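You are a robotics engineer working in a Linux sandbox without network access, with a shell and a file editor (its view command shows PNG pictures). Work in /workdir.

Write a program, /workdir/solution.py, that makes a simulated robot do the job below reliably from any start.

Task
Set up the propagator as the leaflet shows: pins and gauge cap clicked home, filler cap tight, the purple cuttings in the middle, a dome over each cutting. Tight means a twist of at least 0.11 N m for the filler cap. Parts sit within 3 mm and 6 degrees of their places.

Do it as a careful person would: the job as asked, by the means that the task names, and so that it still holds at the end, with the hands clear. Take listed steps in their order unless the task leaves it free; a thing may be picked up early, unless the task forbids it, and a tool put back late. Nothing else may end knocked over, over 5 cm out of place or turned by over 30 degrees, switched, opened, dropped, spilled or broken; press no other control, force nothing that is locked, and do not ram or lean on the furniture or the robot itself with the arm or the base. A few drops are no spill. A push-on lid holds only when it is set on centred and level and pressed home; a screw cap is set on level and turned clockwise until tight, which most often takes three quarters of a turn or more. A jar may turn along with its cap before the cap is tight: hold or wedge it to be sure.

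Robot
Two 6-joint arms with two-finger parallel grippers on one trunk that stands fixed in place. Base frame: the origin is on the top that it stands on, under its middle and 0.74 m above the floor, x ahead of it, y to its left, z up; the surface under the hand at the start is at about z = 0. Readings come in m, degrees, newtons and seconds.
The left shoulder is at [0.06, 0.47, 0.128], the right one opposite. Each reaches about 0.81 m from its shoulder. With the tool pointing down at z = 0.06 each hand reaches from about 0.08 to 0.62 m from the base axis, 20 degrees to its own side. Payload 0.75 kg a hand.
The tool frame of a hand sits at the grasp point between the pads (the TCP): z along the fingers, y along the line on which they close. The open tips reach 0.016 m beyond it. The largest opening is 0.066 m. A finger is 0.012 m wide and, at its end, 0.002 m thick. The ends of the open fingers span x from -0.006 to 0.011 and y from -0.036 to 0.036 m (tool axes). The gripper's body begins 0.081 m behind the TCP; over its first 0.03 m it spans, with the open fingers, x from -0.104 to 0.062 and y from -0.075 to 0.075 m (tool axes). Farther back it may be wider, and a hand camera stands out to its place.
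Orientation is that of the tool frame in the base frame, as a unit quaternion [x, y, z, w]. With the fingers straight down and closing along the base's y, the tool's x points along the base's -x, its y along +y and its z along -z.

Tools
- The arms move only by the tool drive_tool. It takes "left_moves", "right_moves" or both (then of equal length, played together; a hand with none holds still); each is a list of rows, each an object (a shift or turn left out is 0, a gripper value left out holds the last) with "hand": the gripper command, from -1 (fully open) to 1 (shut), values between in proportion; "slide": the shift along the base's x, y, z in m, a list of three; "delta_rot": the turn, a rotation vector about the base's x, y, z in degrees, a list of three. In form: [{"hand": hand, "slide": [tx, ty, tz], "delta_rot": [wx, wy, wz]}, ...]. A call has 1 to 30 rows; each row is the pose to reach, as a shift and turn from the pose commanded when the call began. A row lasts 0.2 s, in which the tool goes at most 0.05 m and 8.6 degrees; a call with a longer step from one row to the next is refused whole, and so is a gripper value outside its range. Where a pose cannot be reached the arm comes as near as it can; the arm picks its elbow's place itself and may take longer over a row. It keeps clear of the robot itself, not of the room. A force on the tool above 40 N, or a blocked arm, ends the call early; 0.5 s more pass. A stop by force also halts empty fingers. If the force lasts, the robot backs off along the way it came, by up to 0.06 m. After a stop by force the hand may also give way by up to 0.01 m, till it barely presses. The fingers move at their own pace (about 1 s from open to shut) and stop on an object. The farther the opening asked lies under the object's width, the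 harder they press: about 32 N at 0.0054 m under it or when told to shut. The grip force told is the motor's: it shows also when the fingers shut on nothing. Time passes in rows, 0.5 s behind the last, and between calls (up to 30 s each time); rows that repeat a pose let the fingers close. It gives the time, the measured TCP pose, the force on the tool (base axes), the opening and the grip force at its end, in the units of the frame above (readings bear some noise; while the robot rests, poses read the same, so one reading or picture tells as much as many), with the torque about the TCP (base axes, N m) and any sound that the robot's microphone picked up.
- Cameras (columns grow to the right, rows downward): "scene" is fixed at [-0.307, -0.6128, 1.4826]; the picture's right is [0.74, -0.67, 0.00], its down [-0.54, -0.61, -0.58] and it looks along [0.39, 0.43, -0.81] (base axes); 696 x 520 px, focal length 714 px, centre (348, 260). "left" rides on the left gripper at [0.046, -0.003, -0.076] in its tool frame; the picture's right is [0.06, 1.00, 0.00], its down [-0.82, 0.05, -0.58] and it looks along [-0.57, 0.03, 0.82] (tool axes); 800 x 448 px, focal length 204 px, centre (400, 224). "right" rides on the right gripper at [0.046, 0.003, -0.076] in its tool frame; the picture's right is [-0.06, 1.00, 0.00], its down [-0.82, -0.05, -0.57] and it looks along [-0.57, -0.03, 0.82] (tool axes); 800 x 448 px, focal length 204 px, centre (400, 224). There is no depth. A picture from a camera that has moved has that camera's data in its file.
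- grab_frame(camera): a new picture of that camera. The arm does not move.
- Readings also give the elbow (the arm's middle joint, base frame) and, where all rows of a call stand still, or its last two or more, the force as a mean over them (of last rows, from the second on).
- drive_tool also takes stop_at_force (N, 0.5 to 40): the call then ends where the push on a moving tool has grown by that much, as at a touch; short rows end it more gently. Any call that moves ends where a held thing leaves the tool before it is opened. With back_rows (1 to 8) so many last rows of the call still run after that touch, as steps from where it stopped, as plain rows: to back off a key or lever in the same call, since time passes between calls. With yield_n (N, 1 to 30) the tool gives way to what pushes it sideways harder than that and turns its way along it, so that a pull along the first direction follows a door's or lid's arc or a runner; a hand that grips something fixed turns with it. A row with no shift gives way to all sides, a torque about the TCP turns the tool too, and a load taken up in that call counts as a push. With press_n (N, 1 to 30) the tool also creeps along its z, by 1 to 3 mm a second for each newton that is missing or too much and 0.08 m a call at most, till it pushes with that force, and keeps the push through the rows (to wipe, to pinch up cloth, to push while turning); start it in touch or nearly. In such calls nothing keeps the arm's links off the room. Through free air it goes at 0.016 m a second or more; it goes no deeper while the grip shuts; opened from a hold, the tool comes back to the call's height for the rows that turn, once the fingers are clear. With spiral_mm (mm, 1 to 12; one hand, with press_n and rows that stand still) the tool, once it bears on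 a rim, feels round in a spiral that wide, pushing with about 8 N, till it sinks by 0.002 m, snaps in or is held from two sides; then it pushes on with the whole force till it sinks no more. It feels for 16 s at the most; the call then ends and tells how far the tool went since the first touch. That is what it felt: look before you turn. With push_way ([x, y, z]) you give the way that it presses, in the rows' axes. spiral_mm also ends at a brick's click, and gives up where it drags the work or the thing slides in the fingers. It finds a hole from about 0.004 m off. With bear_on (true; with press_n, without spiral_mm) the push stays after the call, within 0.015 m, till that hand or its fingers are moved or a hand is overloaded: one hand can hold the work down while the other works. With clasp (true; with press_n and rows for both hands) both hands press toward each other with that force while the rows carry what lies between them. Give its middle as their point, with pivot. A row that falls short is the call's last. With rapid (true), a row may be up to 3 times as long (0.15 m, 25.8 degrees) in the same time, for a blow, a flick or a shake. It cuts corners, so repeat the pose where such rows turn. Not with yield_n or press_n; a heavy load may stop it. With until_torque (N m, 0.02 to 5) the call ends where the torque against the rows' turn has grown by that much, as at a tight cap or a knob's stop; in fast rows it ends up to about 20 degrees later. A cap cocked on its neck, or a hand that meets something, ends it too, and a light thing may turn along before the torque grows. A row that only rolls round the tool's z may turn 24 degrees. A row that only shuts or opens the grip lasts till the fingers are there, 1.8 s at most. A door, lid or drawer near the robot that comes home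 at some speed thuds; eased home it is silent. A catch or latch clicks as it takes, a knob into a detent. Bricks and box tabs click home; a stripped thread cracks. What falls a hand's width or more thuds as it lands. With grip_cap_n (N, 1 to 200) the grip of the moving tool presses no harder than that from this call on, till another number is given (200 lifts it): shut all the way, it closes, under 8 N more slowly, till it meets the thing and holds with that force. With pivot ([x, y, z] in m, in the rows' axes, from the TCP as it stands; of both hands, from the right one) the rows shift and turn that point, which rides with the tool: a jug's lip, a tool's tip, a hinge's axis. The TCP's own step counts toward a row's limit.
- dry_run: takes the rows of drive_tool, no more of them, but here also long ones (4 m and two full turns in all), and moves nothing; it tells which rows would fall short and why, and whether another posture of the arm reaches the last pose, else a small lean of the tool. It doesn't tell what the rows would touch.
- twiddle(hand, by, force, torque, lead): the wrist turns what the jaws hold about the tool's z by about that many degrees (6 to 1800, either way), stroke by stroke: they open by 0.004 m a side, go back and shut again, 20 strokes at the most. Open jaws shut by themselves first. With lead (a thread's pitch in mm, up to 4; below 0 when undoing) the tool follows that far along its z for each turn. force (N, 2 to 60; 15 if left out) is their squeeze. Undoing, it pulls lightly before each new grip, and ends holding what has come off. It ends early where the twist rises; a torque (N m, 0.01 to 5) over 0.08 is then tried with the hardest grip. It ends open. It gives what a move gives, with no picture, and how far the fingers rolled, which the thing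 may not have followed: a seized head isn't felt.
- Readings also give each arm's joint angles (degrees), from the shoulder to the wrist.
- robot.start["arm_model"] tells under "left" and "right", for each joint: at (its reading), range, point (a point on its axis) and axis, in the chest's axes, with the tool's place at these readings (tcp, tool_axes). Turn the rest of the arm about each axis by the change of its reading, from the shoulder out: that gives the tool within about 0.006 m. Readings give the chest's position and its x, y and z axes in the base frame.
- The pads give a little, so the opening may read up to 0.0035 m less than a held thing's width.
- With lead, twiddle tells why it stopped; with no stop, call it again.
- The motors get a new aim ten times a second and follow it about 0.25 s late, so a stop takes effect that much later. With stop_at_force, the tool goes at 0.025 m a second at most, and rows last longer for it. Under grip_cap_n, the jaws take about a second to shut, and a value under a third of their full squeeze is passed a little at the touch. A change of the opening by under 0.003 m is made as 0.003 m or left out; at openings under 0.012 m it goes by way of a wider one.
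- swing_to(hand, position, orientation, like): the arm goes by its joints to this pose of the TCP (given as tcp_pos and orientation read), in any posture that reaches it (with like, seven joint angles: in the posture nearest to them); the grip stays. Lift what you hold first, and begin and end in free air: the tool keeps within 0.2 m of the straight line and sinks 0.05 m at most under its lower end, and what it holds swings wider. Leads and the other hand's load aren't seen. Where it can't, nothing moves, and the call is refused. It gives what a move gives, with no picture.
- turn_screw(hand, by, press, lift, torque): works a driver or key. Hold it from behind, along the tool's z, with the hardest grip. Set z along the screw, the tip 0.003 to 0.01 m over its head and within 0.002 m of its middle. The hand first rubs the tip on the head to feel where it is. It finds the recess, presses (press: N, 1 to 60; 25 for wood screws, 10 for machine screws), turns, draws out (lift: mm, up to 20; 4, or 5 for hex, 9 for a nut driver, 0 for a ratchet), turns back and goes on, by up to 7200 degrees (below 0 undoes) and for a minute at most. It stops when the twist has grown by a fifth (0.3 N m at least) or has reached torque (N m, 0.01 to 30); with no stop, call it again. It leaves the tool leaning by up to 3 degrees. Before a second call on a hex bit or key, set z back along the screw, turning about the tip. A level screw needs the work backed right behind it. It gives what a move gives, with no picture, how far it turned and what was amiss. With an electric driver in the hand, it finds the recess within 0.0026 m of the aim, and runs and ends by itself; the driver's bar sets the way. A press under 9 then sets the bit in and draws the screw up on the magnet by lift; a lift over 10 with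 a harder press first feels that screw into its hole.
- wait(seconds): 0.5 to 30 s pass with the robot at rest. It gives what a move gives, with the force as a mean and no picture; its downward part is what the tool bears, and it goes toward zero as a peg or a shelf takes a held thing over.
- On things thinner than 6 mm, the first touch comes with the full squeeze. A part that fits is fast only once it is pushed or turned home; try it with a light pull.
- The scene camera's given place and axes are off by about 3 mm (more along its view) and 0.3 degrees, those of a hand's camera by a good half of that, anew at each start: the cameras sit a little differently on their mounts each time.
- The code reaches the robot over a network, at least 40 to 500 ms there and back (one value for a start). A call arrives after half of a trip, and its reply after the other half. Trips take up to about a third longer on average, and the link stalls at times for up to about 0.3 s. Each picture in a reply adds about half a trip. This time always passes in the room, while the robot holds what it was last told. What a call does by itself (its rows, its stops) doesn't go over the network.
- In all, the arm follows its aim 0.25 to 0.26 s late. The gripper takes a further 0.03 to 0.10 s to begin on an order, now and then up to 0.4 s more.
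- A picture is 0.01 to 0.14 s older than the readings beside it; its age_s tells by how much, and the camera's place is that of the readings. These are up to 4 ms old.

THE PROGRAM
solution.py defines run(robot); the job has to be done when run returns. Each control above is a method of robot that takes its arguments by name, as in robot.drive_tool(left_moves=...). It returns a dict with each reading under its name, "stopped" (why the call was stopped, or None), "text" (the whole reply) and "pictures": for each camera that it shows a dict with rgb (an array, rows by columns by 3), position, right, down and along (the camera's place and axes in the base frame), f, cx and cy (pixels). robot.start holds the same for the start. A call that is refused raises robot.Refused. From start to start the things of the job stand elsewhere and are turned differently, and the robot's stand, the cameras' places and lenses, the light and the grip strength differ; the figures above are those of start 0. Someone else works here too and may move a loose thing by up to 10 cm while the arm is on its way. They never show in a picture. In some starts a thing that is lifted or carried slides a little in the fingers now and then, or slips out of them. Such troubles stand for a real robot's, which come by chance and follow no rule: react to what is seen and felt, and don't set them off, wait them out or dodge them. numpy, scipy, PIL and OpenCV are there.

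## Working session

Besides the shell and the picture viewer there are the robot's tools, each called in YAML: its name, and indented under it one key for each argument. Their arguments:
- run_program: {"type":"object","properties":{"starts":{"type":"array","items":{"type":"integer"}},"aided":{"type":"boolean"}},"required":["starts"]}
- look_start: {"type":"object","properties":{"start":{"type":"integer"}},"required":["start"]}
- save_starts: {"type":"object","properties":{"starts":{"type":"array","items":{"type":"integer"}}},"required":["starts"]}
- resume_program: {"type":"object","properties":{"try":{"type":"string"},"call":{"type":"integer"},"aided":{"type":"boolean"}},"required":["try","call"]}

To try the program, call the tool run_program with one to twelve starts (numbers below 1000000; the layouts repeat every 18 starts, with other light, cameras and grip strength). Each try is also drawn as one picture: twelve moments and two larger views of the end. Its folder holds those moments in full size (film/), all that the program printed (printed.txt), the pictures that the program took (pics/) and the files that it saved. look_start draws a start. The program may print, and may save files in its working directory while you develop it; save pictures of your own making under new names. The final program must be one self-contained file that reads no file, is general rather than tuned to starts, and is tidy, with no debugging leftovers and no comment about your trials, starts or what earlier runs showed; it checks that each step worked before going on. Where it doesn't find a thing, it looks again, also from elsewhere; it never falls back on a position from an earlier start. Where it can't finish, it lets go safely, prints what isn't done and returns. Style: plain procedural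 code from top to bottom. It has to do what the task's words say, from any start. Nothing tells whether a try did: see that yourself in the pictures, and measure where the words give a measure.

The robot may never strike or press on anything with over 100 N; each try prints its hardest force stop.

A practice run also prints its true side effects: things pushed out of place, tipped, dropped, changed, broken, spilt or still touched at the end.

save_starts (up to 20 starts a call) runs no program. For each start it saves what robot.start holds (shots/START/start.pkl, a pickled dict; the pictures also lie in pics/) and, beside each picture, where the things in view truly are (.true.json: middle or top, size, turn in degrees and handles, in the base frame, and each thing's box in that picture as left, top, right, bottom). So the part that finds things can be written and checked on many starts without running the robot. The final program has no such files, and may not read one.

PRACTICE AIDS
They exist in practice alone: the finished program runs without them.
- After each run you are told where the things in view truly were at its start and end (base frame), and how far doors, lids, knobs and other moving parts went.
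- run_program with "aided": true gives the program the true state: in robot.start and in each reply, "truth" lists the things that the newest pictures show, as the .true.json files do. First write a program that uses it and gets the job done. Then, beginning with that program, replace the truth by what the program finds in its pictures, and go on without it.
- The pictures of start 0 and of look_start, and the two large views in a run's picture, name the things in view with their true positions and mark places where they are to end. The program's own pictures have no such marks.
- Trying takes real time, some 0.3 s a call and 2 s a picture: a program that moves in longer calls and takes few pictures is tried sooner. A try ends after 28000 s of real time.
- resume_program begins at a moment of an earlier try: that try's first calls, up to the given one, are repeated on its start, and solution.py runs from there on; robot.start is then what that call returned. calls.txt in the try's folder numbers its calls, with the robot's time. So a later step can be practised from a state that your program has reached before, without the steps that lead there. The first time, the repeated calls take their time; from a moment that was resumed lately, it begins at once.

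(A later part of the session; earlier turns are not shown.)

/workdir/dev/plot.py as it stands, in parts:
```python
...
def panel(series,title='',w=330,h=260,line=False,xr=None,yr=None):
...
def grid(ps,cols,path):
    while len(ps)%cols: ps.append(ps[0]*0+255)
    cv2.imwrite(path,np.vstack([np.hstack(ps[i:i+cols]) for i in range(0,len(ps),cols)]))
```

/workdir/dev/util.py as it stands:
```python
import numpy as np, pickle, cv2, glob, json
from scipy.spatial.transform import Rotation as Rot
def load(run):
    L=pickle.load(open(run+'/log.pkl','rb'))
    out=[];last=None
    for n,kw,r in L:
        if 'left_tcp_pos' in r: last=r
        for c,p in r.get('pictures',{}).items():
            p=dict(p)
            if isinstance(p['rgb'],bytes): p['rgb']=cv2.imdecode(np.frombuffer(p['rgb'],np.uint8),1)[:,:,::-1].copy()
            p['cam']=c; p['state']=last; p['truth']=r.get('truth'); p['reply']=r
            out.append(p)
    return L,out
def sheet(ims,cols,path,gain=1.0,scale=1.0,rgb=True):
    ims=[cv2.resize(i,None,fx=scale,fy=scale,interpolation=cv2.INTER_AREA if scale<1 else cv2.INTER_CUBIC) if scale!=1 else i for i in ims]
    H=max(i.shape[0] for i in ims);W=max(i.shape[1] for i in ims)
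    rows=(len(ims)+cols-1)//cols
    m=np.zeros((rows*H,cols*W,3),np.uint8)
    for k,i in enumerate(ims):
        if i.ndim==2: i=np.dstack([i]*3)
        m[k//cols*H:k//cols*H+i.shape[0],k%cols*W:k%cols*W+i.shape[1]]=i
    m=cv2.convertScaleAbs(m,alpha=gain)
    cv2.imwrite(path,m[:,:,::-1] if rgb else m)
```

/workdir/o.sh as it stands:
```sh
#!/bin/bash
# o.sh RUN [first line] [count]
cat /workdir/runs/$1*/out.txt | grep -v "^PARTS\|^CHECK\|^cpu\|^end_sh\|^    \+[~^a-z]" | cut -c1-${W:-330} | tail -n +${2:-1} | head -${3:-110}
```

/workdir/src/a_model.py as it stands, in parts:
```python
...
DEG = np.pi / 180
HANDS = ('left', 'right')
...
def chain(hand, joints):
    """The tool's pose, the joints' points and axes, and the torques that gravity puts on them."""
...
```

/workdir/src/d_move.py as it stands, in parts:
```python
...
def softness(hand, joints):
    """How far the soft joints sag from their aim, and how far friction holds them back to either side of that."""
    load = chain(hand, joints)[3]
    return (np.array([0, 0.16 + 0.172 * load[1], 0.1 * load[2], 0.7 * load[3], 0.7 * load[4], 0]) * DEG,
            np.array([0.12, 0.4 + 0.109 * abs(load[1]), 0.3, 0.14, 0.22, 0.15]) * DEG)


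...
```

View /workdir/runs/017_start0/film.png

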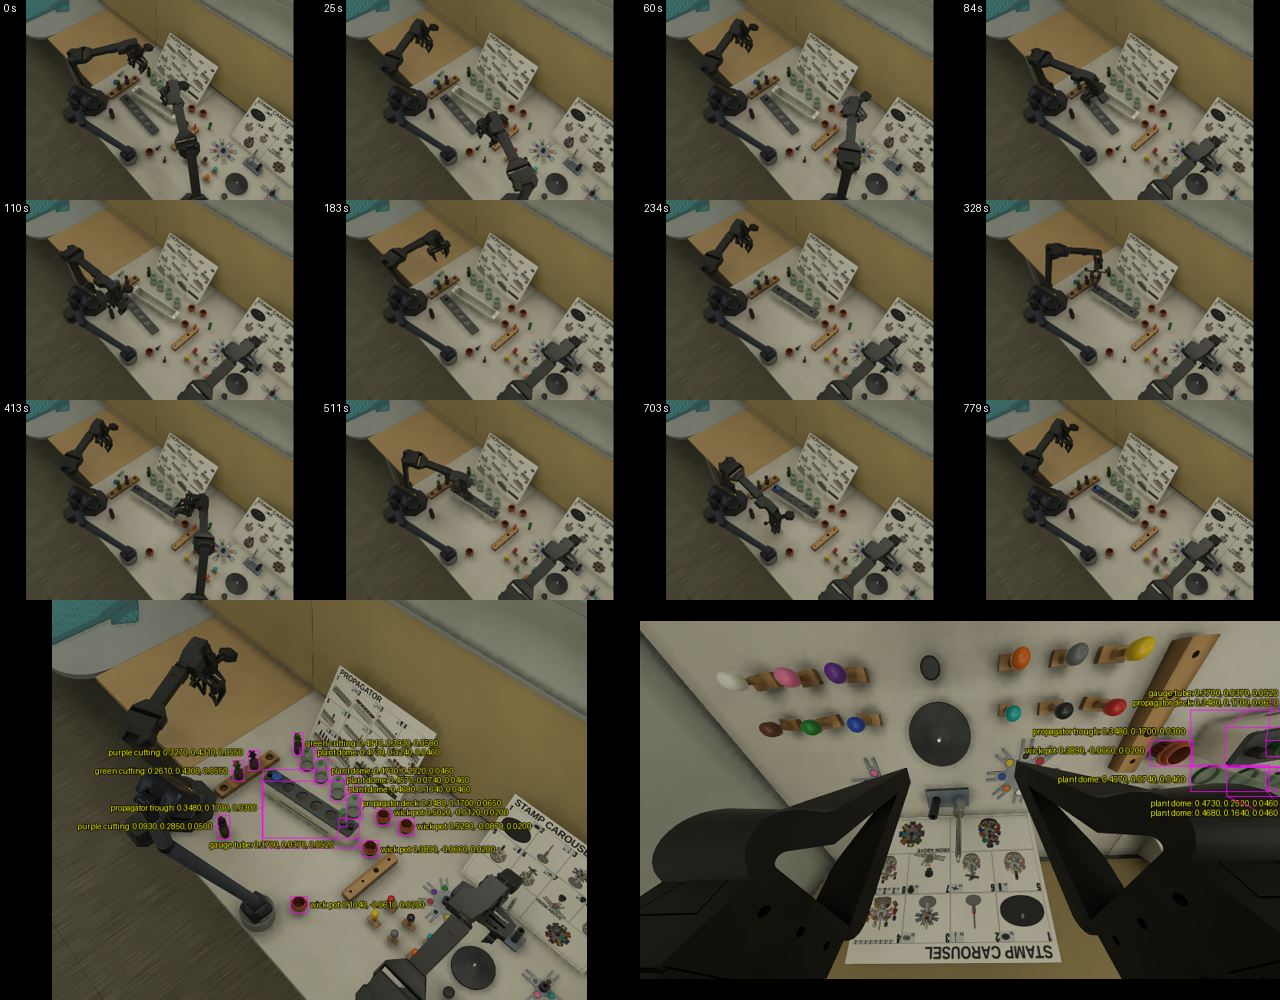

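```bash
cd /workdir && for r in 017_start1 017_start2; do echo; W=200 ./o.sh $r 1 400 | grep -v "^  v[0-9]* \(held\|see\) [a-z ]* \[\(0.[6-9]\|1.0\)" | grep -v "^  File" | head -62; done; grep -h heard runs/017*/out.txt
```

```text
== INSTALL ('deck', 0, 52)
PLAN 92 deck@[249 140  13] left take yaw0 tilt0 put yaw-3 tilt0 
  shut 18.6 32.8
  lined 114 [-0.11  0.33 11.92]
  lower 0.5 above 0.17 off [ 0.09 -0.26  0.67]
  MISFIT 122 deck [0.14 0.32 0.13]
== INSTALL ('pin', -166, -6.2)
PLAN 125 pin@[125  43   9] ax[-0.97 -0.25 -0.01] right take yaw14 tilt0 put yaw59 tilt0 via [0.249 0.07  0.008]
  shut 15.4 33.1
PLAN 149 pin@[240  54   8] ax[-0.5  -0.87  0.  ] left take yaw59 tilt48 put yaw71 tilt42 
  v40 see pin [0.31, 0.92, 0.92]  [ 1.5 -1.1  1. ] [ 0.2 -0.1 -0.3]
  shut 15.4 33.5
   [163 drive_tool] left hand out of reach, approached as far as the arm can: row 5 (row 5: joint 5 at its end (1 is at the shoulder); short by 0.003 m and 1.0 degrees)
   [166 drive_tool] left hand out of reach, approached as far as the arm can: row 1 (row 1: joint 5 at its end (1 is at the shoulder); short by 0.025 m and 8.0 degrees)
   [168 drive_tool] left hand out of reach, approached as far as the arm can: row 1 (row 1: joint 5 at its end (1 is at the shoulder); short by 0.019 m and 5.0 degrees)
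   [170 drive_tool] left hand out of reach, approached as far as the arm can: row 1 (row 1: joint 5 at its end (1 is at the shoulder); short by 0.018 m and 5.0 degrees)
   [172 drive_tool] left hand out of reach, approached as far as the arm can: row 1 (row 1: joint 5 at its end (1 is at the shoulder); short by 0.018 m and 5.0 degrees)
   [176 drive_tool] left hand out of reach, approached as far as the arm can: row 1 (row 1: joint 5 at its end (1 is at the shoulder); short by 0.018 m and 5.0 degrees)
   [178 drive_tool] left hand out of reach, approached as far as the arm can: row 1 (row 1: joint 5 at its end (1 is at the shoulder); short by 0.019 m and 6.0 degrees)
   [180 drive_tool] left hand out of reach, approached as far as the arm can: row 1 (row 1: joint 5 at its end (1 is at the shoulder); short by 0.018 m and 5.0 degrees)
   [182 drive_tool] left hand out of reach, approached as far as the arm can: row 1 (row 1: joint 5 at its end (1 is at the shoulder); short by 0.018 m and 5.0 degrees)
   [186 drive_tool] left hand out of reach, approached as far as the arm can: row 1 (row 1: joint 5 at its end (1 is at the shoulder); short by 0.018 m and 5.0 degrees)
   [188 drive_tool] left hand out of reach, approached as far as the arm can: row 1 (row 1: joint 5 at its end (1 is at the shoulder); short by 0.018 m and 5.0 degrees)
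   [190 drive_tool] left hand out of reach, approached as far as the arm can: row 1 (row 1: joint 5 at its end (1 is at the shoulder); short by 0.018 m and 5.0 degrees)
   [192 drive_tool] left hand out of reach, approached as far as the arm can: row 1 (row 1: joint 5 at its end (1 is at the shoulder); short by 0.017 m and 5.0 degrees)
   [196 drive_tool] left hand out of reach, approached as far as the arm can: row 1 (row 1: joint 5 at its end (1 is at the shoulder); short by 0.018 m and 5.0 degrees)
   [198 drive_tool] left hand out of reach, approached as far as the arm can: row 1 (row 1: joint 5 at its end (1 is at the shoulder); short by 0.018 m and 5.0 degrees)
   [200 drive_tool] left hand out of reach, approached as far as the arm can: row 1 (row 1: joint 5 at its end (1 is at the shoulder); short by 0.018 m and 5.0 degrees)
   [202 drive_tool] left hand out of reach, approached as far as the arm can: row 1 (row 1: joint 5 at its end (1 is at the shoulder); short by 0.017 m and 5.0 degrees)
   [206 drive_tool] left hand out of reach, approached as far as the arm can: row 1 (row 1: joint 5 at its end (1 is at the shoulder); short by 0.018 m and 6.0 degrees)
   [208 drive_tool] left hand out of reach, approached as far as the arm can: row 1 (row 1: joint 5 at its end (1 is at the shoulder); short by 0.018 m and 5.0 degrees)
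   [210 drive_tool] left hand out of reach, approached as far as the arm can: row 1 (row 1: joint 5 at its end (1 is at the shoulder); short by 0.018 m and 6.0 degrees)
   [212 drive_tool] left hand out of reach, approached as far as the arm can: row 1 (row 1: joint 5 at its end (1 is at the shoulder); short by 0.018 m and 6.0 degrees)
   [216 drive_tool] left hand out of reach, approached as far as the arm can: row 1 (row 1: joint 5 at its end (1 is at the shoulder); short by 0.018 m and 6.0 degrees)
   [218 drive_tool] left hand out of reach, approached as far as the arm can: row 1 (row 1: joint 5 at its end (1 is at the shoulder); short by 0.018 m and 6.0 degrees)
   [220 drive_tool] left hand out of reach, approached as far as the arm can: row 1 (row 1: joint 5 at its end (1 is at the shoulder); short by 0.018 m and 6.0 degrees)
   [222 drive_tool] left hand out of reach, approached as far as the arm can: row 1 (row 1: joint 5 at its end (1 is at the shoulder); short by 0.017 m and 6.0 degrees)
  lined 223 [231.75 -75.89 102.63]
   [224 drive_tool] left hand out of reach, approached as far as the arm can: row 1 (row 1: joint 5 at its end (1 is at the shoulder); short by 0.016 m and 5.0 degrees)
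  lower 10.0 above 36.45 off [ 85.41 -20.77  50.33]
   [232 drive_tool] left hand out of reach, approached as far as the arm can: row 3 (row 3: joint 5 at its end (1 is at the shoulder); short by 0.022 m and 7.0 degrees)
   [233 drive_tool] left hand out of reach, approached as far as the arm can: row 1 (row 1: joint 5 at its end (1 is at the shoulder); short by 0.022 m and 8.0 degrees)
   [235 drive_tool] left hand out of reach, approached as far as the arm can: row 1 (row 1: joint 5 at its end (1 is at the shoulder); short by 0.022 m and 8.0 degrees)
   [237 drive_tool] left hand out of reach, approached as far as the arm can: row 1 (row 1: joint 5 at its end (1 is at the shoulder); short by 0.022 m and 8.0 degrees)
   [241 drive_tool] left hand out of reach, approached as far as the arm can: row 1 (row 1: joint 5 at its end (1 is at the shoulder); short by 0.022 m and 8.0 degrees)
   [243 drive_tool] left hand out of reach, approached as far as the arm can: row 1 (row 1: joint 5 at its end (1 is at the shoulder); short by 0.022 m and 8.0 degrees)
   [245 drive_tool] left hand out of reach, approached as far as the arm can: row 1 (row 1: joint 5 at its end (1 is at the shoulder); short by 0.021 m and 8.0 degrees)
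   [247 drive_tool] left hand out of reach, approached as far as the arm can: row 1 (row 1: joint 5 at its end (1 is at the shoulder); short by 0.022 m and 8.0 degrees)
   [251 drive_tool] left hand out of reach, approached as far as the arm can: row 1 (row 1: joint 5 at its end (1 is at the shoulder); short by 0.022 m and 8.0 degrees)
   [253 drive_tool] left hand out of reach, approached as far as the arm can: row 1 (row 1: joint 5 at its end (1 is at the shoulder); short by 0.022 m and 8.0 degrees)
   [255 drive_tool] left hand out of reach, approached as far as the arm can: row 1 (row 1: joint 5 at its end (1 is at the shoulder); short by 0.022 m and 8.0 degrees)
   [257 drive_tool] left hand out of reach, approached as far as the arm can: row 1 (row 1: joint 5 at its end (1 is at the shoulder); short by 0.02 m and 7.0 degrees)
   [261 drive_tool] left hand out of reach, approached as far as the arm can: row 1 (row 1: joint 5 at its end (1 is at the shoulder); short by 0.018 m and 7.0 degrees)
   [263 drive_tool] left hand out of reach, approached as far as the arm can: row 1 (row 1: joint 5 at its end (1 is at the shoulder); short by 0.018 m and 7.0 degrees)
   [265 drive_tool] left hand out of reach, approached as far as the arm can: row 1 (row 1: joint 5 at its end (1 is at the shoulder); short by 0.019 m and 7.0 degrees)
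   [267 drive_tool] left hand out of reach, approached as far as the arm can: row 1 (row 1: joint 5 at its end (1 is at the shoulder); short by 0.018 m and 7.0 degrees)
   [271 drive_tool] left hand out of reach, approached as far as the arm can: row 1 (row 1: joint 5 at its end (1 is at the shoulder); short by 0.019 m and 7.0 degrees)
   [273 drive_tool] left hand out of reach, approached as far as the arm can: row 1 (row 1: joint 5 at its end (1 is at the shoulder); short by 0.019 m and 7.0 degrees)
   [275 drive_tool] left hand out of reach, approached as far as the arm can: row 1 (row 1: joint 5 at its end (1 is at the shoulder); short by 0.018 m and 7.0 degrees)
   [277 drive_tool] left hand out of reach, approached as far as the arm can: row 1 (row 1: joint 5 at its end (1 is at the shoulder); short by 0.018 m and 7.0 degrees)
   [281 drive_tool] left hand out of reach, approached as far as the arm can: row 1 (row 1: joint 5 at its end (1 is at the shoulder); short by 0.018 m and 7.0 degrees)
   [283 drive_tool] left hand out of reach, approached as far as the arm can: row 1 (row 1: joint 5 at its end (1 is at the shoulder); short by 0.018 m and 7.0 degrees)

== INSTALL ('deck', 0, 52)
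PLAN 92 deck@[189 123  13] left take yaw2 tilt0 put yaw2 tilt0 
  shut 18.7 25.7
  lined 113 [-0.07 -0.44 11.53]
  lower 0.5 above 0.33 off [ 0.08 -0.29  0.83]
  MISFIT 121 deck [0.22 0.37 0.14]
== INSTALL ('pin', -166, -6.2)
PLAN 123 pin@[ 237 -100    9] ax[-0.71  0.71 -0.02] left take yaw-44 tilt49 put yaw-87 tilt42 
  v36 see pin [0.42, 0.97, 0.97]  [ 0.3 -1.   0.2] [0.2 0.3 0.4]
  shut 15.2 26.1
  lined 149 [-0.12  0.48 25.56]
  lower 10.0 above 8.11 off [-0.99  0.34 18.16]
  lined 161 [ 0.05  0.18 26.33]
  lower 10.0 above 1.7 off [ 1.1  -0.13 11.69]
  pressed (25, 4) [ -1.01   0.32 -12.72]
  MISFIT 171 pin [ 0.4  -0.25  0.81]
== INSTALL ('pin', 166, -6.2)
PLAN 174 pin@[  91 -157    8] ax[ 0.91 -0.42 -0.  ] right take yaw155 tilt0 put yaw89 tilt0 via [0.14  0.096 0.008]
  shut 15.6 25.7
PLAN 200 pin@[140  78   8] ax[-0. -1.  0.] left take yaw-90 tilt40 put yaw-27 tilt50 
  shut 15.6 25.5
  lined 224 [-0.53 -0.3  25.35]
  lower 10.0 above 4.28 off [ 0.11  0.36 14.31]
  pressed (25, 4) [  4.08  -4.42 -11.42]
  v57 see deck [0.21, 0.18, 0.8]  [-12.8  -4.8   0. ] [-0.   0.   5.2]
  v57 see pin [0.26, 0.4, 0.75, 0.76]  [-0.8 -1.6  6.8] [ 1.7  2.4 -0. ]
  MISFIT 234 pin [3.56 6.71 2.95]
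  shut 0.0 17.9
   [241 drive_tool] heard: snap
  pressed (25, 5) [-0.29  0.14 -6.18]
  v58 see pin [0.38, 0.31, 0.28, 0.33] FAIL [0. 0. 0.] [0. 0. 0.]
  MISFIT 247 pin None
Traceback (most recent call last):
<run_path>.Setback: the pin is not in its place

   [191 drive_tool] heard: snap
   [241 drive_tool] heard: snap
```

```bash
cd /workdir/dev && cat > t10.py <<'E'
from E import *
import matplotlib; matplotlib.use('Agg')
E
python -c "import matplotlib" 2>&1; cat plot.py; cat > t10.py <<'E'
from E import *
for run in sys.argv[1:]:
  M=pickle.load(open(glob.glob('/workdir/runs/%s*/dev.pkl'%run)[0],'rb'))['moves']
  for hand in HANDS:
    m=[x for x in M if x[0]==hand and x[5] is not None]
    b,g,w,r,a=(np.array([x[k] for x in m]) for k in range(1,6))
    load=np.array([chain(hand,q)[3] for q in r]);S=np.array([softness(hand,q) for q in r])
    d=(r-a)/DEG
    print(run,hand,len(m),'err rms',np.round(np.sqrt((((r-g)/DEG)**2).mean(0)),2))
    for j in range(6):
        ok=(abs(w[:,j])>.99)&(abs(r-b)[:,j]>.1*DEG)
        X=np.column_stack([np.ones(len(m)),load[:,j],-w[:,j],-w[:,j]*abs(load[:,j])])[ok] if j in(1,2,3,4) else np.column_stack([np.ones(len(m)),-w[:,j]])[ok]
        c=np.linalg.lstsq(X,d[ok,j],rcond=None)[0]
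        print('  j',j,ok.sum(),np.round(c,3),'res',np.round((d[ok,j]-X@c).std(),3),'load',np.round([load[:,j].min(),load[:,j].max()],2))
E
python t10.py 017_start0 017_start1 017_start2
```

```text
Traceback (most recent call last):
  File "<string>", line 1, in <module>
    import matplotlib
ModuleNotFoundError: No module named 'matplotlib'
import numpy as np, cv2
COL=[(200,60,0),(0,0,220),(0,150,0),(180,0,180),(0,140,220),(120,120,0),(0,0,0)]
def panel(series,title='',w=330,h=260,line=False,xr=None,yr=None):
    im=np.full((h,w,3),255,np.uint8)
    X=np.concatenate([np.asarray(s[0],float) for s in series]);Y=np.concatenate([np.asarray(s[1],float) for s in series])
    x0,x1=xr or (X.min(),X.max()+1e-9);y0,y1=yr or (Y.min(),Y.max()+1e-9)
    f=lambda x,y:(int(45+(x-x0)/(x1-x0)*(w-55)),int(h-20-(y-y0)/(y1-y0)*(h-40)))
    for t in np.linspace(0,1,5):
        y=y0+t*(y1-y0);x=x0+t*(x1-x0)
        cv2.line(im,f(x0,y),f(x1,y),(225,225,225));cv2.line(im,f(x,y0),f(x,y1),(225,225,225))
        cv2.putText(im,'%.3g'%y,(0,f(x0,y)[1]+4),0,.35,(0,0,0));cv2.putText(im,'%.3g'%x,(f(x,y0)[0]-14,h-5),0,.35,(0,0,0))
    if y0<0<y1: cv2.line(im,f(x0,0),f(x1,0),(150,150,150))
    for k,s in enumerate(series):
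        p=[f(a,b) for a,b in zip(s[0],s[1])]
        for i,q in enumerate(p):
            cv2.circle(im,q,2,COL[k%7],-1)
            if line and i: cv2.line(im,p[i-1],q,COL[k%7])
    cv2.putText(im,title,(50,12),0,.42,(0,0,0))
    return im
def grid(ps,cols,path):
    while len(ps)%cols: ps.append(ps[0]*0+255)
    cv2.imwrite(path,np.vstack([np.hstack(ps[i:i+cols]) for i in range(0,len(ps),cols)]))
017_start0 left 88 err rms [0.13 0.18 0.23 0.2  0.21 0.22]
  j 0 48 [-0.01  0.19] res 0.151 load [0. 0.]
  j 1 71 [0.25 0.16 0.41 0.12] res 0.18 load [2.11 6.73]
  j 2 68 [-0.01  0.1   0.13  0.1 ] res 0.177 load [2.28 3.83]
  j 3 56 [0.04 0.39 0.05 0.33] res 0.175 load [-0.27  0.48]
  j 4 72 [ 0.03 -0.    0.22 -0.02] res 0.199 load [-0.41  0.28]
  j 5 62 [-0.    0.21] res 0.209 load [-0.01  0.  ]
017_start0 right 83 err rms [0.14 0.22 0.49 0.16 0.36 0.23]
  j 0 35 [0.07 0.13] res 0.177 load [0. 0.]
  j 1 61 [-0.16  0.24  0.51  0.11] res 0.305 load [2.4  8.61]
  j 2 68 [ 1.85 -0.52  0.28  0.02] res 0.691 load [1.84 4.03]
  j 3 47 [-0.02  0.46  0.08  0.14] res 0.131 load [-0.41  0.28]
  j 4 69 [0.04 0.94 0.1  0.45] res 0.399 load [-0.49  0.45]
  j 5 57 [0.   0.11] res 0.237 load [-0.  0.]
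017_start1 left 122 err rms [61.26 36.92 54.38 74.86 43.5  71.72]
  j 0 61 [-30.38  30.43] res 32.566 load [0. 0.]
  j 1 61 [-24.42   5.97  25.07  -5.68] res 15.939 load [2.1  8.41]
  j 2 88 [-155.12   38.06  -22.89    1.37] res 23.973 load [2.3  3.83]
  j 3 94 [   2.92 -126.36    2.06   95.16] res 18.736 load [-0.47  0.09]
  j 4 71 [  7.52 -89.3    0.47 -24.73] res 12.657 load [-0.59  0.28]
  j 5 95 [-39.46  37.63] res 34.395 load [-0.03  0.  ]
017_start1 right 23 err rms [0.1  0.13 0.26 0.15 0.22 0.18]
  j 0 17 [-0.01  0.17] res 0.09 load [0. 0.]
  j 1 20 [0.23 0.16 0.49 0.1 ] res 0.125 load [2.24 8.39]
  j 2 23 [ 1.06 -0.2  -0.53  0.22] res 0.24 load [3.36 3.9 ]
  j 3 20 [0.08 0.4  0.02 0.93] res 0.093 load [-0.12  0.17]
  j 4 23 [-0.05  0.29  0.12  0.61] res 0.204 load [-0.05  0.32]
  j 5 19 [-0.04  0.22] res 0.132 load [-0.    0.01]
017_start2 left 56 err rms [0.09 0.18 0.24 0.21 0.22 0.21]
  j 0 32 [-0.03  0.13] res 0.105 load [0. 0.]
  j 1 45 [0.12 0.19 0.34 0.11] res 0.135 load [2.08 8.12]
  j 2 45 [ 0.11  0.06  0.7  -0.09] res 0.276 load [2.67 3.82]
  j 3 36 [ 0.01  0.97  0.14 -0.35] res 0.198 load [-0.4   0.09]
  j 4 46 [0.01 0.07 0.17 0.09] res 0.181 load [-0.41  0.27]
  j 5 42 [-0.    0.11] res 0.211 load [-0.  0.]
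017_start2 right 27 err rms [0.14 0.13 0.23 0.13 0.23 0.23]
  j 0 21 [0.01 0.12] res 0.146 load [0. 0.]
  j 1 25 [0.24 0.16 0.32 0.12] res 0.124 load [2.4 8.5]
  j 2 25 [0.29 0.03 0.11 0.07] res 0.21 load [2.65 3.9 ]
  j 3 19 [-0.02  0.95  0.05  0.04] res 0.112 load [-0.12  0.17]
  j 4 27 [-0.05  0.12  0.09  0.73] res 0.191 load [-0.05  0.32]
  j 5 20 [-0.07  0.26] res 0.164 load [-0.    0.01]
```

```bash
cd /workdir/dev && cat > t11.py <<'E'
from E import *
from plot import *
ps=[]
for run,hand in (('017_start0','left'),('017_start0','right')):
    M=pickle.load(open(glob.glob('/workdir/runs/%s*/dev.pkl'%run)[0],'rb'))['moves']
    m=[x for x in M if x[0]==hand and x[5] is not None]
    b,g,w,r,a=(np.array([x[k] for x in m]) for k in range(1,6))
    S=np.array([softness(hand,q) for q in r]);d=(r-a-S[:,0])/DEG;n=np.arange(len(m));mv=(r-b)/DEG
    for j in range(6):
        sets=[(w[:,j]>.99)&(mv[:,j]>1),(w[:,j]<-.99)&(mv[:,j]<-1),(w[:,j]>0)&(abs(mv[:,j])<=1),(w[:,j]<=0)&(abs(mv[:,j])<=1)]
        ps.append(panel([(n[s],np.clip(d[s,j],-1.6,1.6)) for s in sets],'%s j%d'%(hand,j),420,220))
grid(ps,3,'/workdir/v/a.png')
D=pickle.load(open(glob.glob('/workdir/runs/017_start1*/dev.pkl')[0],'rb'))
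for i in (158,159,160,161,162,163,164,166):
    n,kw,r=D['log'][i];print(i,n,r.get('left_joint angles'),r.get('left_tcp_pos'),len(kw.get('left_moves',[])))
E
python t11.py; python - <<'E'
import pickle
s=pickle.load(open('/workdir/shots/0/start.pkl','rb'))
for h in ('left','right'): print([ (j['at'],j['range']) for j in s['arm_model'][h]['joints']] if 'joints' in s['arm_model'][h] else s['arm_model'][h])
E
```

```text
158 grab_frame None None 0
159 drive_tool [80.1, 56.6, 0.0, 51.1, -30.5, 111.0, 142.1] [0.2309, 0.041, 0.0211] 3
160 drive_tool [80.1, 54.4, 0.0, 50.5, -31.1, 113.5, 140.4] [0.2308, 0.0421, 0.0459] 6
161 wait [80.1, 54.4, 0.0, 50.4, -31.1, 113.6, 140.4] [0.2308, 0.0418, 0.0464] 0
162 grab_frame None None 0
163 drive_tool [80.0, 49.6, 0.0, 40.8, -35.8, 125.5, 131.1] [0.2314, 0.0432, 0.1436] 30
164 wait [80.0, 49.5, 0.0, 40.8, -35.8, 125.5, 131.1] [0.2317, 0.0432, 0.1446] 0
166 drive_tool [80.0, 49.5, 0.0, 40.7, -35.8, 125.5, 131.1] [0.2316, 0.043, 0.145] 30
{'at': [32.33, -5.99, 0.0, 88.71, -0.01, 97.8, 32.23], 'range': [[-175.0, 175.0], [-104.0, 70.0], [0.0, 0.0], [2.0, 178.0], [-175.0, 175.0], [-105.0, 126.0], [-175.0, 175.0]], 'point': [[0.06, 0.47, -0.048], [0.06, 0.47, 0.0], [0.06, 0.47, 0.0], [0.0836, 0.4551, 0.3046], [0.2512, 0.349, 0.3299], [0.335, 0.2959, 0.3426], [0.3342, 0.2965, 0.2379]], 'axis': [[0.0, 0.0, -1.0], [0.5348, 0.845, 0.0], [0.0, 0.0, 0.0], [0.5348, 0.845, 0.0], [-0.8382, 0.5305, -0.1267], [0.5348, 0.845, 0.0002], [0.0076, -0.0051, 1.0]], 'slides': [False, False, False, False, False, False, False], 'tcp': [0.3336, 0.2969, 0.1429], 'tool_axes': [[-1.0, 0.0009, 0.0068], [0.0009, 1.0, 0.0051], [-0.0068, 0.0051, -1.0]]}
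{'at': [62.64, 38.13, 0.0, 25.41, 0.02, 117.21, 62.54], 'range': [[-175.0, 175.0], [-104.0, 70.0], [0.0, 0.0], [2.0, 178.0], [-175.0, 175.0], [-105.0, 126.0], [-175.0, 175.0]], 'point': [[0.06, -0.47, -0.048], [0.06, -0.47, 0.0], [0.06, -0.47, 0.0], [0.1667, -0.2639, 0.1992], [0.2489, -0.1048, 0.2883], [0.2901, -0.0253, 0.3329], [0.2894, -0.0265, 0.2282]], 'axis': [[0.0, 0.0, 1.0], [-0.8881, 0.4596, 0.0], [0.0, 0.0, 0.0], [-0.8881, 0.4596, 0.0], [0.4114, 0.7951, 0.4455], [-0.8882, 0.4594, 0.0003], [-0.0063, -0.0116, -0.9999]], 'slides': [False, False, False, False, False, False, False], 'tcp': [0.2889, -0.0276, 0.1332], 'tool_axes': [[-1.0, -0.0011, 0.0055], [-0.0011, 0.9999, -0.0116], [-0.0055, -0.0116, -0.9999]]}
```

View /workdir/v/a.png

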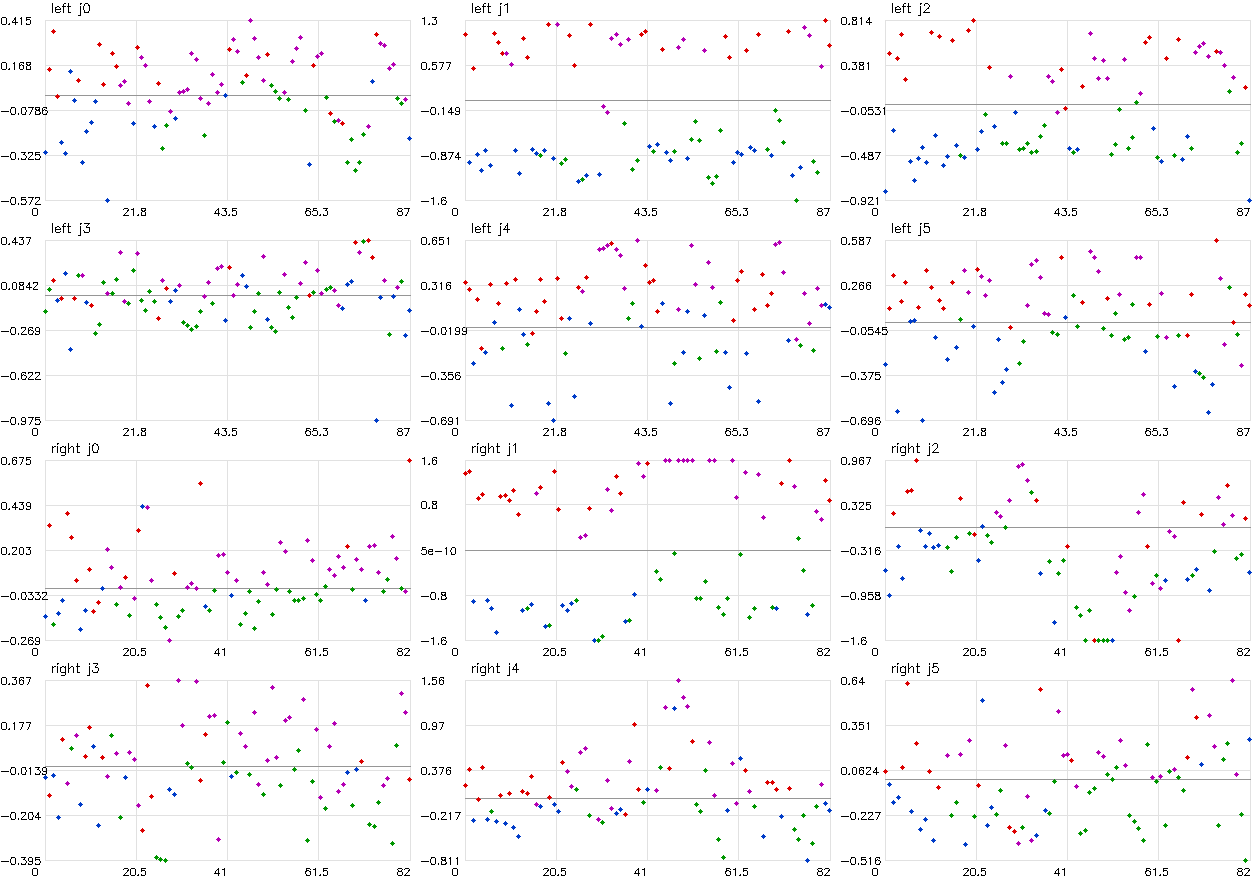

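```bash
cd /workdir/dev && cat > tx.py <<'E'
import pickle,glob,sys,numpy as np
# tx.py RUN call0 from to : compact replies
D=pickle.load(open(glob.glob('/workdir/runs/%s*/dev.pkl'%sys.argv[1])[0],'rb'));c0=int(sys.argv[2])
for a in sys.argv[3:]:
  lo,hi=(a.split('-')*2)[:2]
  for i in range(int(lo),int(hi)+1):
    n,kw,r=D['log'][i-c0]
    if n in('grab_frame','dry_run'): continue
    h=kw.get('hand') or ('left' if 'left_moves' in kw else 'right' if 'right_moves' in kw else h)
    print(i,n,h[0],{k:v for k,v in kw.items() if 'moves' not in k and k not in('position','orientation','hand','push_way')},'t',r['time'],r[h+'_tcp_pos'],r[h+'_orientation'],'F',r[h+'_wrist_force'],'M',r[h+'_torque'],'w',r[h+'_width'],[ (k,v) for k,v in r.items() if not k.startswith(('left','right','chest','time','text')) and v])
E
python tx.py 017_start0 0 188-194 225-231 283-291 452-458; python tx.py 017_start2 0 162-168 225-231 240-244; python - <<'E'
import pickle,glob
D=pickle.load(open('/workdir/runs/017_start0/dev.pkl','rb'));print(D['log'][228][2]['text']);print(D['log'][288][2]['text'])
E
```

```text
188 drive_tool l {} t 339.8 [0.3265, 0.3394, 0.0908] [-0.305, 0.86, -0.13, -0.388] F [1.8, 1.0, 9.3] M [-0.09, 0.44, -0.1] w 0.0153 []
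189 wait l {'seconds': 0.5} t 341.2 [0.3264, 0.3394, 0.0904] [-0.305, 0.86, -0.13, -0.388] F [2.1, 1.4, 8.1] M [-0.14, 0.38, -0.1] w 0.0153 []
191 drive_tool l {'press_n': 25} t 346.5 [0.3265, 0.3398, 0.0803] [-0.305, 0.859, -0.136, -0.388] F [2.0, 6.8, 29.8] M [0.04, 0.46, -0.2] w 0.0153 [('heard', 'snap')]
192 swing_to l {} t 347.5 [0.3265, 0.3397, 0.0804] [-0.305, 0.859, -0.135, -0.389] F [-0.1, -1.1, -0.4] M [0.2, -0.19, 0.08] w 0.0153 []
193 drive_tool l {'grip_cap_n': 200} t 349.2 [0.3265, 0.3396, 0.0807] [-0.306, 0.858, -0.136, -0.389] F [-0.6, 0.6, -1.0] M [-0.03, -0.09, 0.1] w 0.0304 []
194 drive_tool l {} t 351.6 [0.3261, 0.3403, 0.1221] [-0.304, 0.858, -0.135, -0.391] F [-1.2, -0.3, -7.8] M [0.11, -0.35, 0.1] w 0.0304 []
225 drive_tool r {} t 401.3 [0.3782, 0.0016, 0.0881] [0.394, 0.851, 0.156, -0.31] F [1.7, -1.4, 8.9] M [-0.25, 0.22, 0.27] w 0.0153 []
226 wait r {'seconds': 0.5} t 402.6 [0.3782, 0.0016, 0.0879] [0.394, 0.851, 0.156, -0.31] F [1.4, -2.2, 8.4] M [-0.29, 0.24, 0.22] w 0.0153 []
228 drive_tool r {'press_n': 25} t 407.9 [0.3784, 0.0015, 0.0774] [0.39, 0.848, 0.166, -0.318] F [-2.0, -13.2, 27.3] M [-0.56, 0.76, 0.57] w 0.0155 []
229 swing_to r {} t 409.0 [0.3783, 0.0015, 0.0776] [0.391, 0.848, 0.165, -0.318] F [2.7, 1.4, -0.4] M [-0.04, -0.1, -0.09] w 0.0155 []
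230 drive_tool r {'grip_cap_n': 200} t 410.8 [0.3782, 0.0017, 0.0779] [0.391, 0.847, 0.166, -0.318] F [2.1, 1.0, -1.1] M [0.02, 0.13, 0.03] w 0.0304 []
231 drive_tool r {} t 413.2 [0.3779, 0.0024, 0.1197] [0.391, 0.847, 0.167, -0.32] F [-0.9, 0.6, -6.1] M [0.23, -0.12, -0.23] w 0.0304 []
283 drive_tool l {} t 487.1 [0.327, 0.2962, 0.0922] [0.724, 0.652, 0.163, -0.152] F [1.4, -0.8, 4.9] M [0.21, 0.29, 0.14] w 0.0307 []
284 wait l {'seconds': 0.5} t 488.3 [0.3267, 0.2962, 0.0919] [0.724, 0.652, 0.163, -0.153] F [1.2, -1.1, 5.7] M [0.19, 0.22, 0.13] w 0.0307 []
286 drive_tool l {'press_n': 4} t 491.7 [0.327, 0.2961, 0.0898] [0.723, 0.653, 0.166, -0.152] F [0.7, -2.7, 8.9] M [0.23, 0.0, 0.11] w 0.0307 []
287 swing_to l {} t 492.7 [0.327, 0.296, 0.0898] [0.723, 0.653, 0.166, -0.153] F [-1.5, 1.3, -2.5] M [-0.39, -0.3, -0.15] w 0.0307 []
288 twiddle l {'by': 900, 'force': 30, 'torque': 0.2, 'lead': 3} t 510.9 [0.3278, 0.2961, 0.0912] [0.783, 0.579, 0.153, -0.167] F [-1.3, 1.8, -0.5] M [-0.1, -0.1, -0.12] w 0.0659 [('stopped', 'the twist at the wrist rose to the torque asked for'), ('fingers rolled', 12.0), ('strokes', 2)]
289 swing_to l {} t 511.9 [0.3278, 0.2961, 0.0913] [0.783, 0.579, 0.153, -0.167] F [-1.5, 0.7, -3.0] M [-0.3, -0.23, -0.14] w 0.0659 []
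290 drive_tool l {'grip_cap_n': 200} t 513.5 [0.3278, 0.296, 0.0915] [0.783, 0.579, 0.153, -0.167] F [-0.9, 1.8, -2.7] M [-0.29, -0.23, -0.09] w 0.0449 []
291 drive_tool l {} t 515.7 [0.3267, 0.297, 0.1275] [0.783, 0.578, 0.154, -0.171] F [-0.5, 0.7, -9.3] M [-0.26, -0.28, -0.11] w 0.0449 []
452 drive_tool l {} t 756.4 [0.3688, 0.0396, 0.1323] [0.684, 0.61, -0.301, 0.263] F [1.3, -1.1, 5.3] M [0.1, 0.18, -0.26] w 0.021 []
453 wait l {'seconds': 0.5} t 757.6 [0.3688, 0.0398, 0.1318] [0.684, 0.61, -0.301, 0.263] F [1.0, -0.9, 4.2] M [0.11, 0.14, -0.26] w 0.021 []
455 drive_tool l {'press_n': 25} t 763.0 [0.3684, 0.0307, 0.0889] [0.676, 0.6, -0.314, 0.291] F [-4.2, 4.1, 28.7] M [0.22, 0.45, -0.35] w 0.0181 []
456 swing_to l {} t 764.1 [0.3682, 0.0303, 0.089] [0.672, 0.603, -0.317, 0.291] F [-2.9, 1.7, -1.3] M [0.0, -0.16, 0.28] w 0.0178 []
457 drive_tool l {'grip_cap_n': 200} t 765.9 [0.3682, 0.0303, 0.0892] [0.674, 0.602, -0.316, 0.291] F [2.4, -2.0, -0.9] M [0.0, 0.13, -0.21] w 0.0349 []
458 drive_tool l {} t 768.8 [0.368, 0.0297, 0.1674] [0.674, 0.602, -0.317, 0.288] F [-2.1, 0.5, -7.4] M [-0.15, -0.16, 0.29] w 0.0349 []
162 drive_tool l {} t 256.1 [0.2887, 0.285, 0.0903] [0.652, 0.65, 0.286, -0.267] F [-0.6, -4.0, 9.1] M [0.36, 0.24, 0.16] w 0.0152 []
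163 wait l {'seconds': 0.5} t 257.3 [0.2887, 0.2851, 0.0899] [0.652, 0.65, 0.286, -0.267] F [0.2, -1.7, 7.6] M [0.33, 0.28, 0.17] w 0.0152 []
165 drive_tool l {'press_n': 25} t 262.2 [0.2876, 0.2852, 0.0768] [0.652, 0.649, 0.289, -0.265] F [-6.0, 0.0, 28.9] M [-0.77, 0.41, 0.14] w 0.0156 []
166 swing_to l {} t 263.1 [0.2876, 0.2853, 0.0771] [0.651, 0.65, 0.288, -0.265] F [-0.9, 0.5, -0.2] M [-0.36, -0.02, -0.08] w 0.0152 []
167 drive_tool l {'grip_cap_n': 200} t 264.5 [0.2877, 0.2853, 0.0773] [0.652, 0.65, 0.289, -0.265] F [-0.4, 1.1, -1.9] M [-0.23, -0.02, -0.01] w 0.0304 []
168 drive_tool l {} t 266.7 [0.2875, 0.2859, 0.1203] [0.651, 0.649, 0.289, -0.267] F [-2.0, 1.7, -7.5] M [-0.42, -0.11, -0.07] w 0.0304 []
225 drive_tool l {} t 354.2 [0.2834, -0.0366, 0.101] [0.245, 0.874, -0.113, 0.404] F [-1.0, -1.7, 8.2] M [0.34, -0.06, 0.28] w 0.0156 []
226 wait l {'seconds': 0.5} t 355.4 [0.2829, -0.0363, 0.0999] [0.246, 0.874, -0.112, 0.403] F [-0.2, -1.3, 7.8] M [0.21, -0.06, 0.32] w 0.0156 []
228 drive_tool l {'press_n': 25} t 360.3 [0.2853, -0.0403, 0.089] [0.24, 0.864, -0.128, 0.423] F [-7.0, 14.1, 28.9] M [0.42, -0.23, 0.47] w 0.016 []
229 swing_to l {} t 361.2 [0.2861, -0.0405, 0.0877] [0.241, 0.864, -0.127, 0.424] F [1.8, -1.4, -3.2] M [-0.17, -0.02, -0.22] w 0.0156 []
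230 drive_tool l {'grip_cap_n': 200} t 362.6 [0.286, -0.0406, 0.088] [0.241, 0.863, -0.128, 0.424] F [0.8, -1.4, -1.8] M [-0.12, 0.16, -0.17] w 0.0304 []
231 drive_tool l {} t 364.6 [0.286, -0.0407, 0.1255] [0.242, 0.863, -0.129, 0.424] F [-0.3, 2.4, -7.4] M [-0.2, 0.02, -0.29] w 0.0304 []
240 drive_tool r {} t 383.5 [0.3012, -0.0308, 0.1069] [-0.511, 0.859, 0.026, -0.019] F [8.3, 16.4, 0.4] M [-0.15, 0.0, 0.05] w 0.0 []
241 drive_tool r {'press_n': 25} t 389.1 [0.3011, -0.0305, 0.1006] [-0.508, 0.86, 0.042, 0.01] F [-0.6, -2.8, 29.3] M [-0.65, 0.34, -0.02] w 0.0 [('heard', 'snap')]
242 swing_to r {} t 390.0 [0.301, -0.0307, 0.1006] [-0.509, 0.86, 0.042, 0.009] F [1.5, 1.6, 1.8] M [-0.17, 0.21, -0.03] w 0.0 []
243 drive_tool r {} t 391.6 [0.3003, -0.0309, 0.1297] [-0.511, 0.859, 0.042, 0.008] F [-0.3, 0.9, -8.1] M [0.21, -0.22, 0.03] w 0.0 []
244 drive_tool r {'grip_cap_n': 200} t 393.4 [0.3009, -0.0309, 0.1318] [-0.508, 0.86, 0.042, 0.01] F [1.9, 4.2, -5.3] M [0.18, -0.23, -0.01] w 0.0402 []
time: 407.9
left_tcp_pos: [0.2992, 0.5834, 0.2638]
left_orientation: [-0.004, 1.0, 0.008, 0.001]
left_wrist_force: [1.5, 0.5, 0.9]
left_mean force: [2.03, 1.09, 0.5]
left_torque: [-0.03, 0.03, -0.01]
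left_width: 0.0659
left_grip_force: 0.0
left_joint angles: [-24.8, -17.8, 0.0, 101.8, -0.8, 95.6, -24.4]
left_elbow: [0.028, 0.4551, 0.4319]
right_tcp_pos: [0.3784, 0.0015, 0.0774]
right_orientation: [0.39, 0.848, 0.166, -0.318]
right_wrist_force: [-2.0, -13.2, 27.3]
right_mean force: [0.81, -9.53, 24.42]
right_torque: [-0.56, 0.76, 0.57]
right_width: 0.0155
right_grip_force: 32.2
right_joint angles: [42.4, 44.2, 0.0, 60.4, 43.5, 76.1, 80.6]
right_elbow: [0.246, -0.3001, 0.3008]
right joints allow a turn about the tool's z of: [90.0, -250.0]
chest position: [0.0001, 0.0, 0.128]
chest axes: [[1.0, 0.0, 0.0003], [0.0, 1.0, 0.0], [-0.0003, 0.0, 1.0]]
time: 510.9
left_tcp_pos: [0.3278, 0.2961, 0.0912]
left_orientation: [0.783, 0.579, 0.153, -0.167]
left_wrist_force: [-1.3, 1.8, -0.5]
left_mean force: [-1.71, 1.7, -0.91]
left_torque: [-0.1, -0.1, -0.12]
left_width: 0.0659
left_grip_force: 0.1
left_joint angles: [45.4, 8.9, 0.0, 110.0, -20.4, 79.2, -54.7]
left_elbow: [0.134, 0.3951, 0.4149]
right_tcp_pos: [0.3034, -0.4703, 0.2621]
right_orientation: [-0.012, 1.0, -0.013, 0.01]
right_wrist_force: [1.6, -0.1, 1.1]
right_mean force: [0.9, 0.04, -0.06]
right_torque: [0.0, -0.03, -0.03]
right_width: 0.0659
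right_grip_force: 0.0
right_joint angles: [1.1, -22.3, 0.0, 105.9, -1.5, 95.3, -0.4]
right_elbow: [0.0011, -0.471, 0.4279]
chest position: [0.0001, 0.0, 0.128]
chest axes: [[1.0, 0.0, 0.0], [0.0, 1.0, 0.0], [0.0, 0.0, 1.0]]
fingers rolled: 12.0
strokes: 2
stopped: the twist at the wrist rose to the torque asked for
```

```bash
cd /workdir/dev && python tx.py 017_start2 0 235-239 && python show.py 017_start2 2 640 56:pin,deck 57:pin,deck 58:pin,deck 57:pin,deck:80:40
```

```text
235 drive_tool l {} t 374.7 [0.31, 0.5818, 0.2615] [0.016, 1.0, 0.016, 0.015] F [9.3, 2.3, 4.3] M [0.25, -0.3, 0.07] w 0.0655 []
237 drive_tool r {'grip_cap_n': 200} t 376.6 [0.2978, -0.4705, 0.2607] [-0.013, 1.0, 0.008, 0.002] F [-1.3, -0.3, -3.0] M [-0.07, -0.27, -0.03] w 0.0 []
238 drive_tool r {} t 381.4 [0.2997, -0.029, 0.12] [-0.511, 0.859, 0.026, -0.018] F [1.7, 2.1, 5.0] M [-0.24, 0.16, -0.01] w 0.0 []
239 drive_tool r {} t 382.4 [0.3006, -0.0292, 0.1104] [-0.512, 0.858, 0.026, -0.018] F [1.7, 1.6, 5.5] M [-0.23, 0.15, -0.02] w 0.0 []
```

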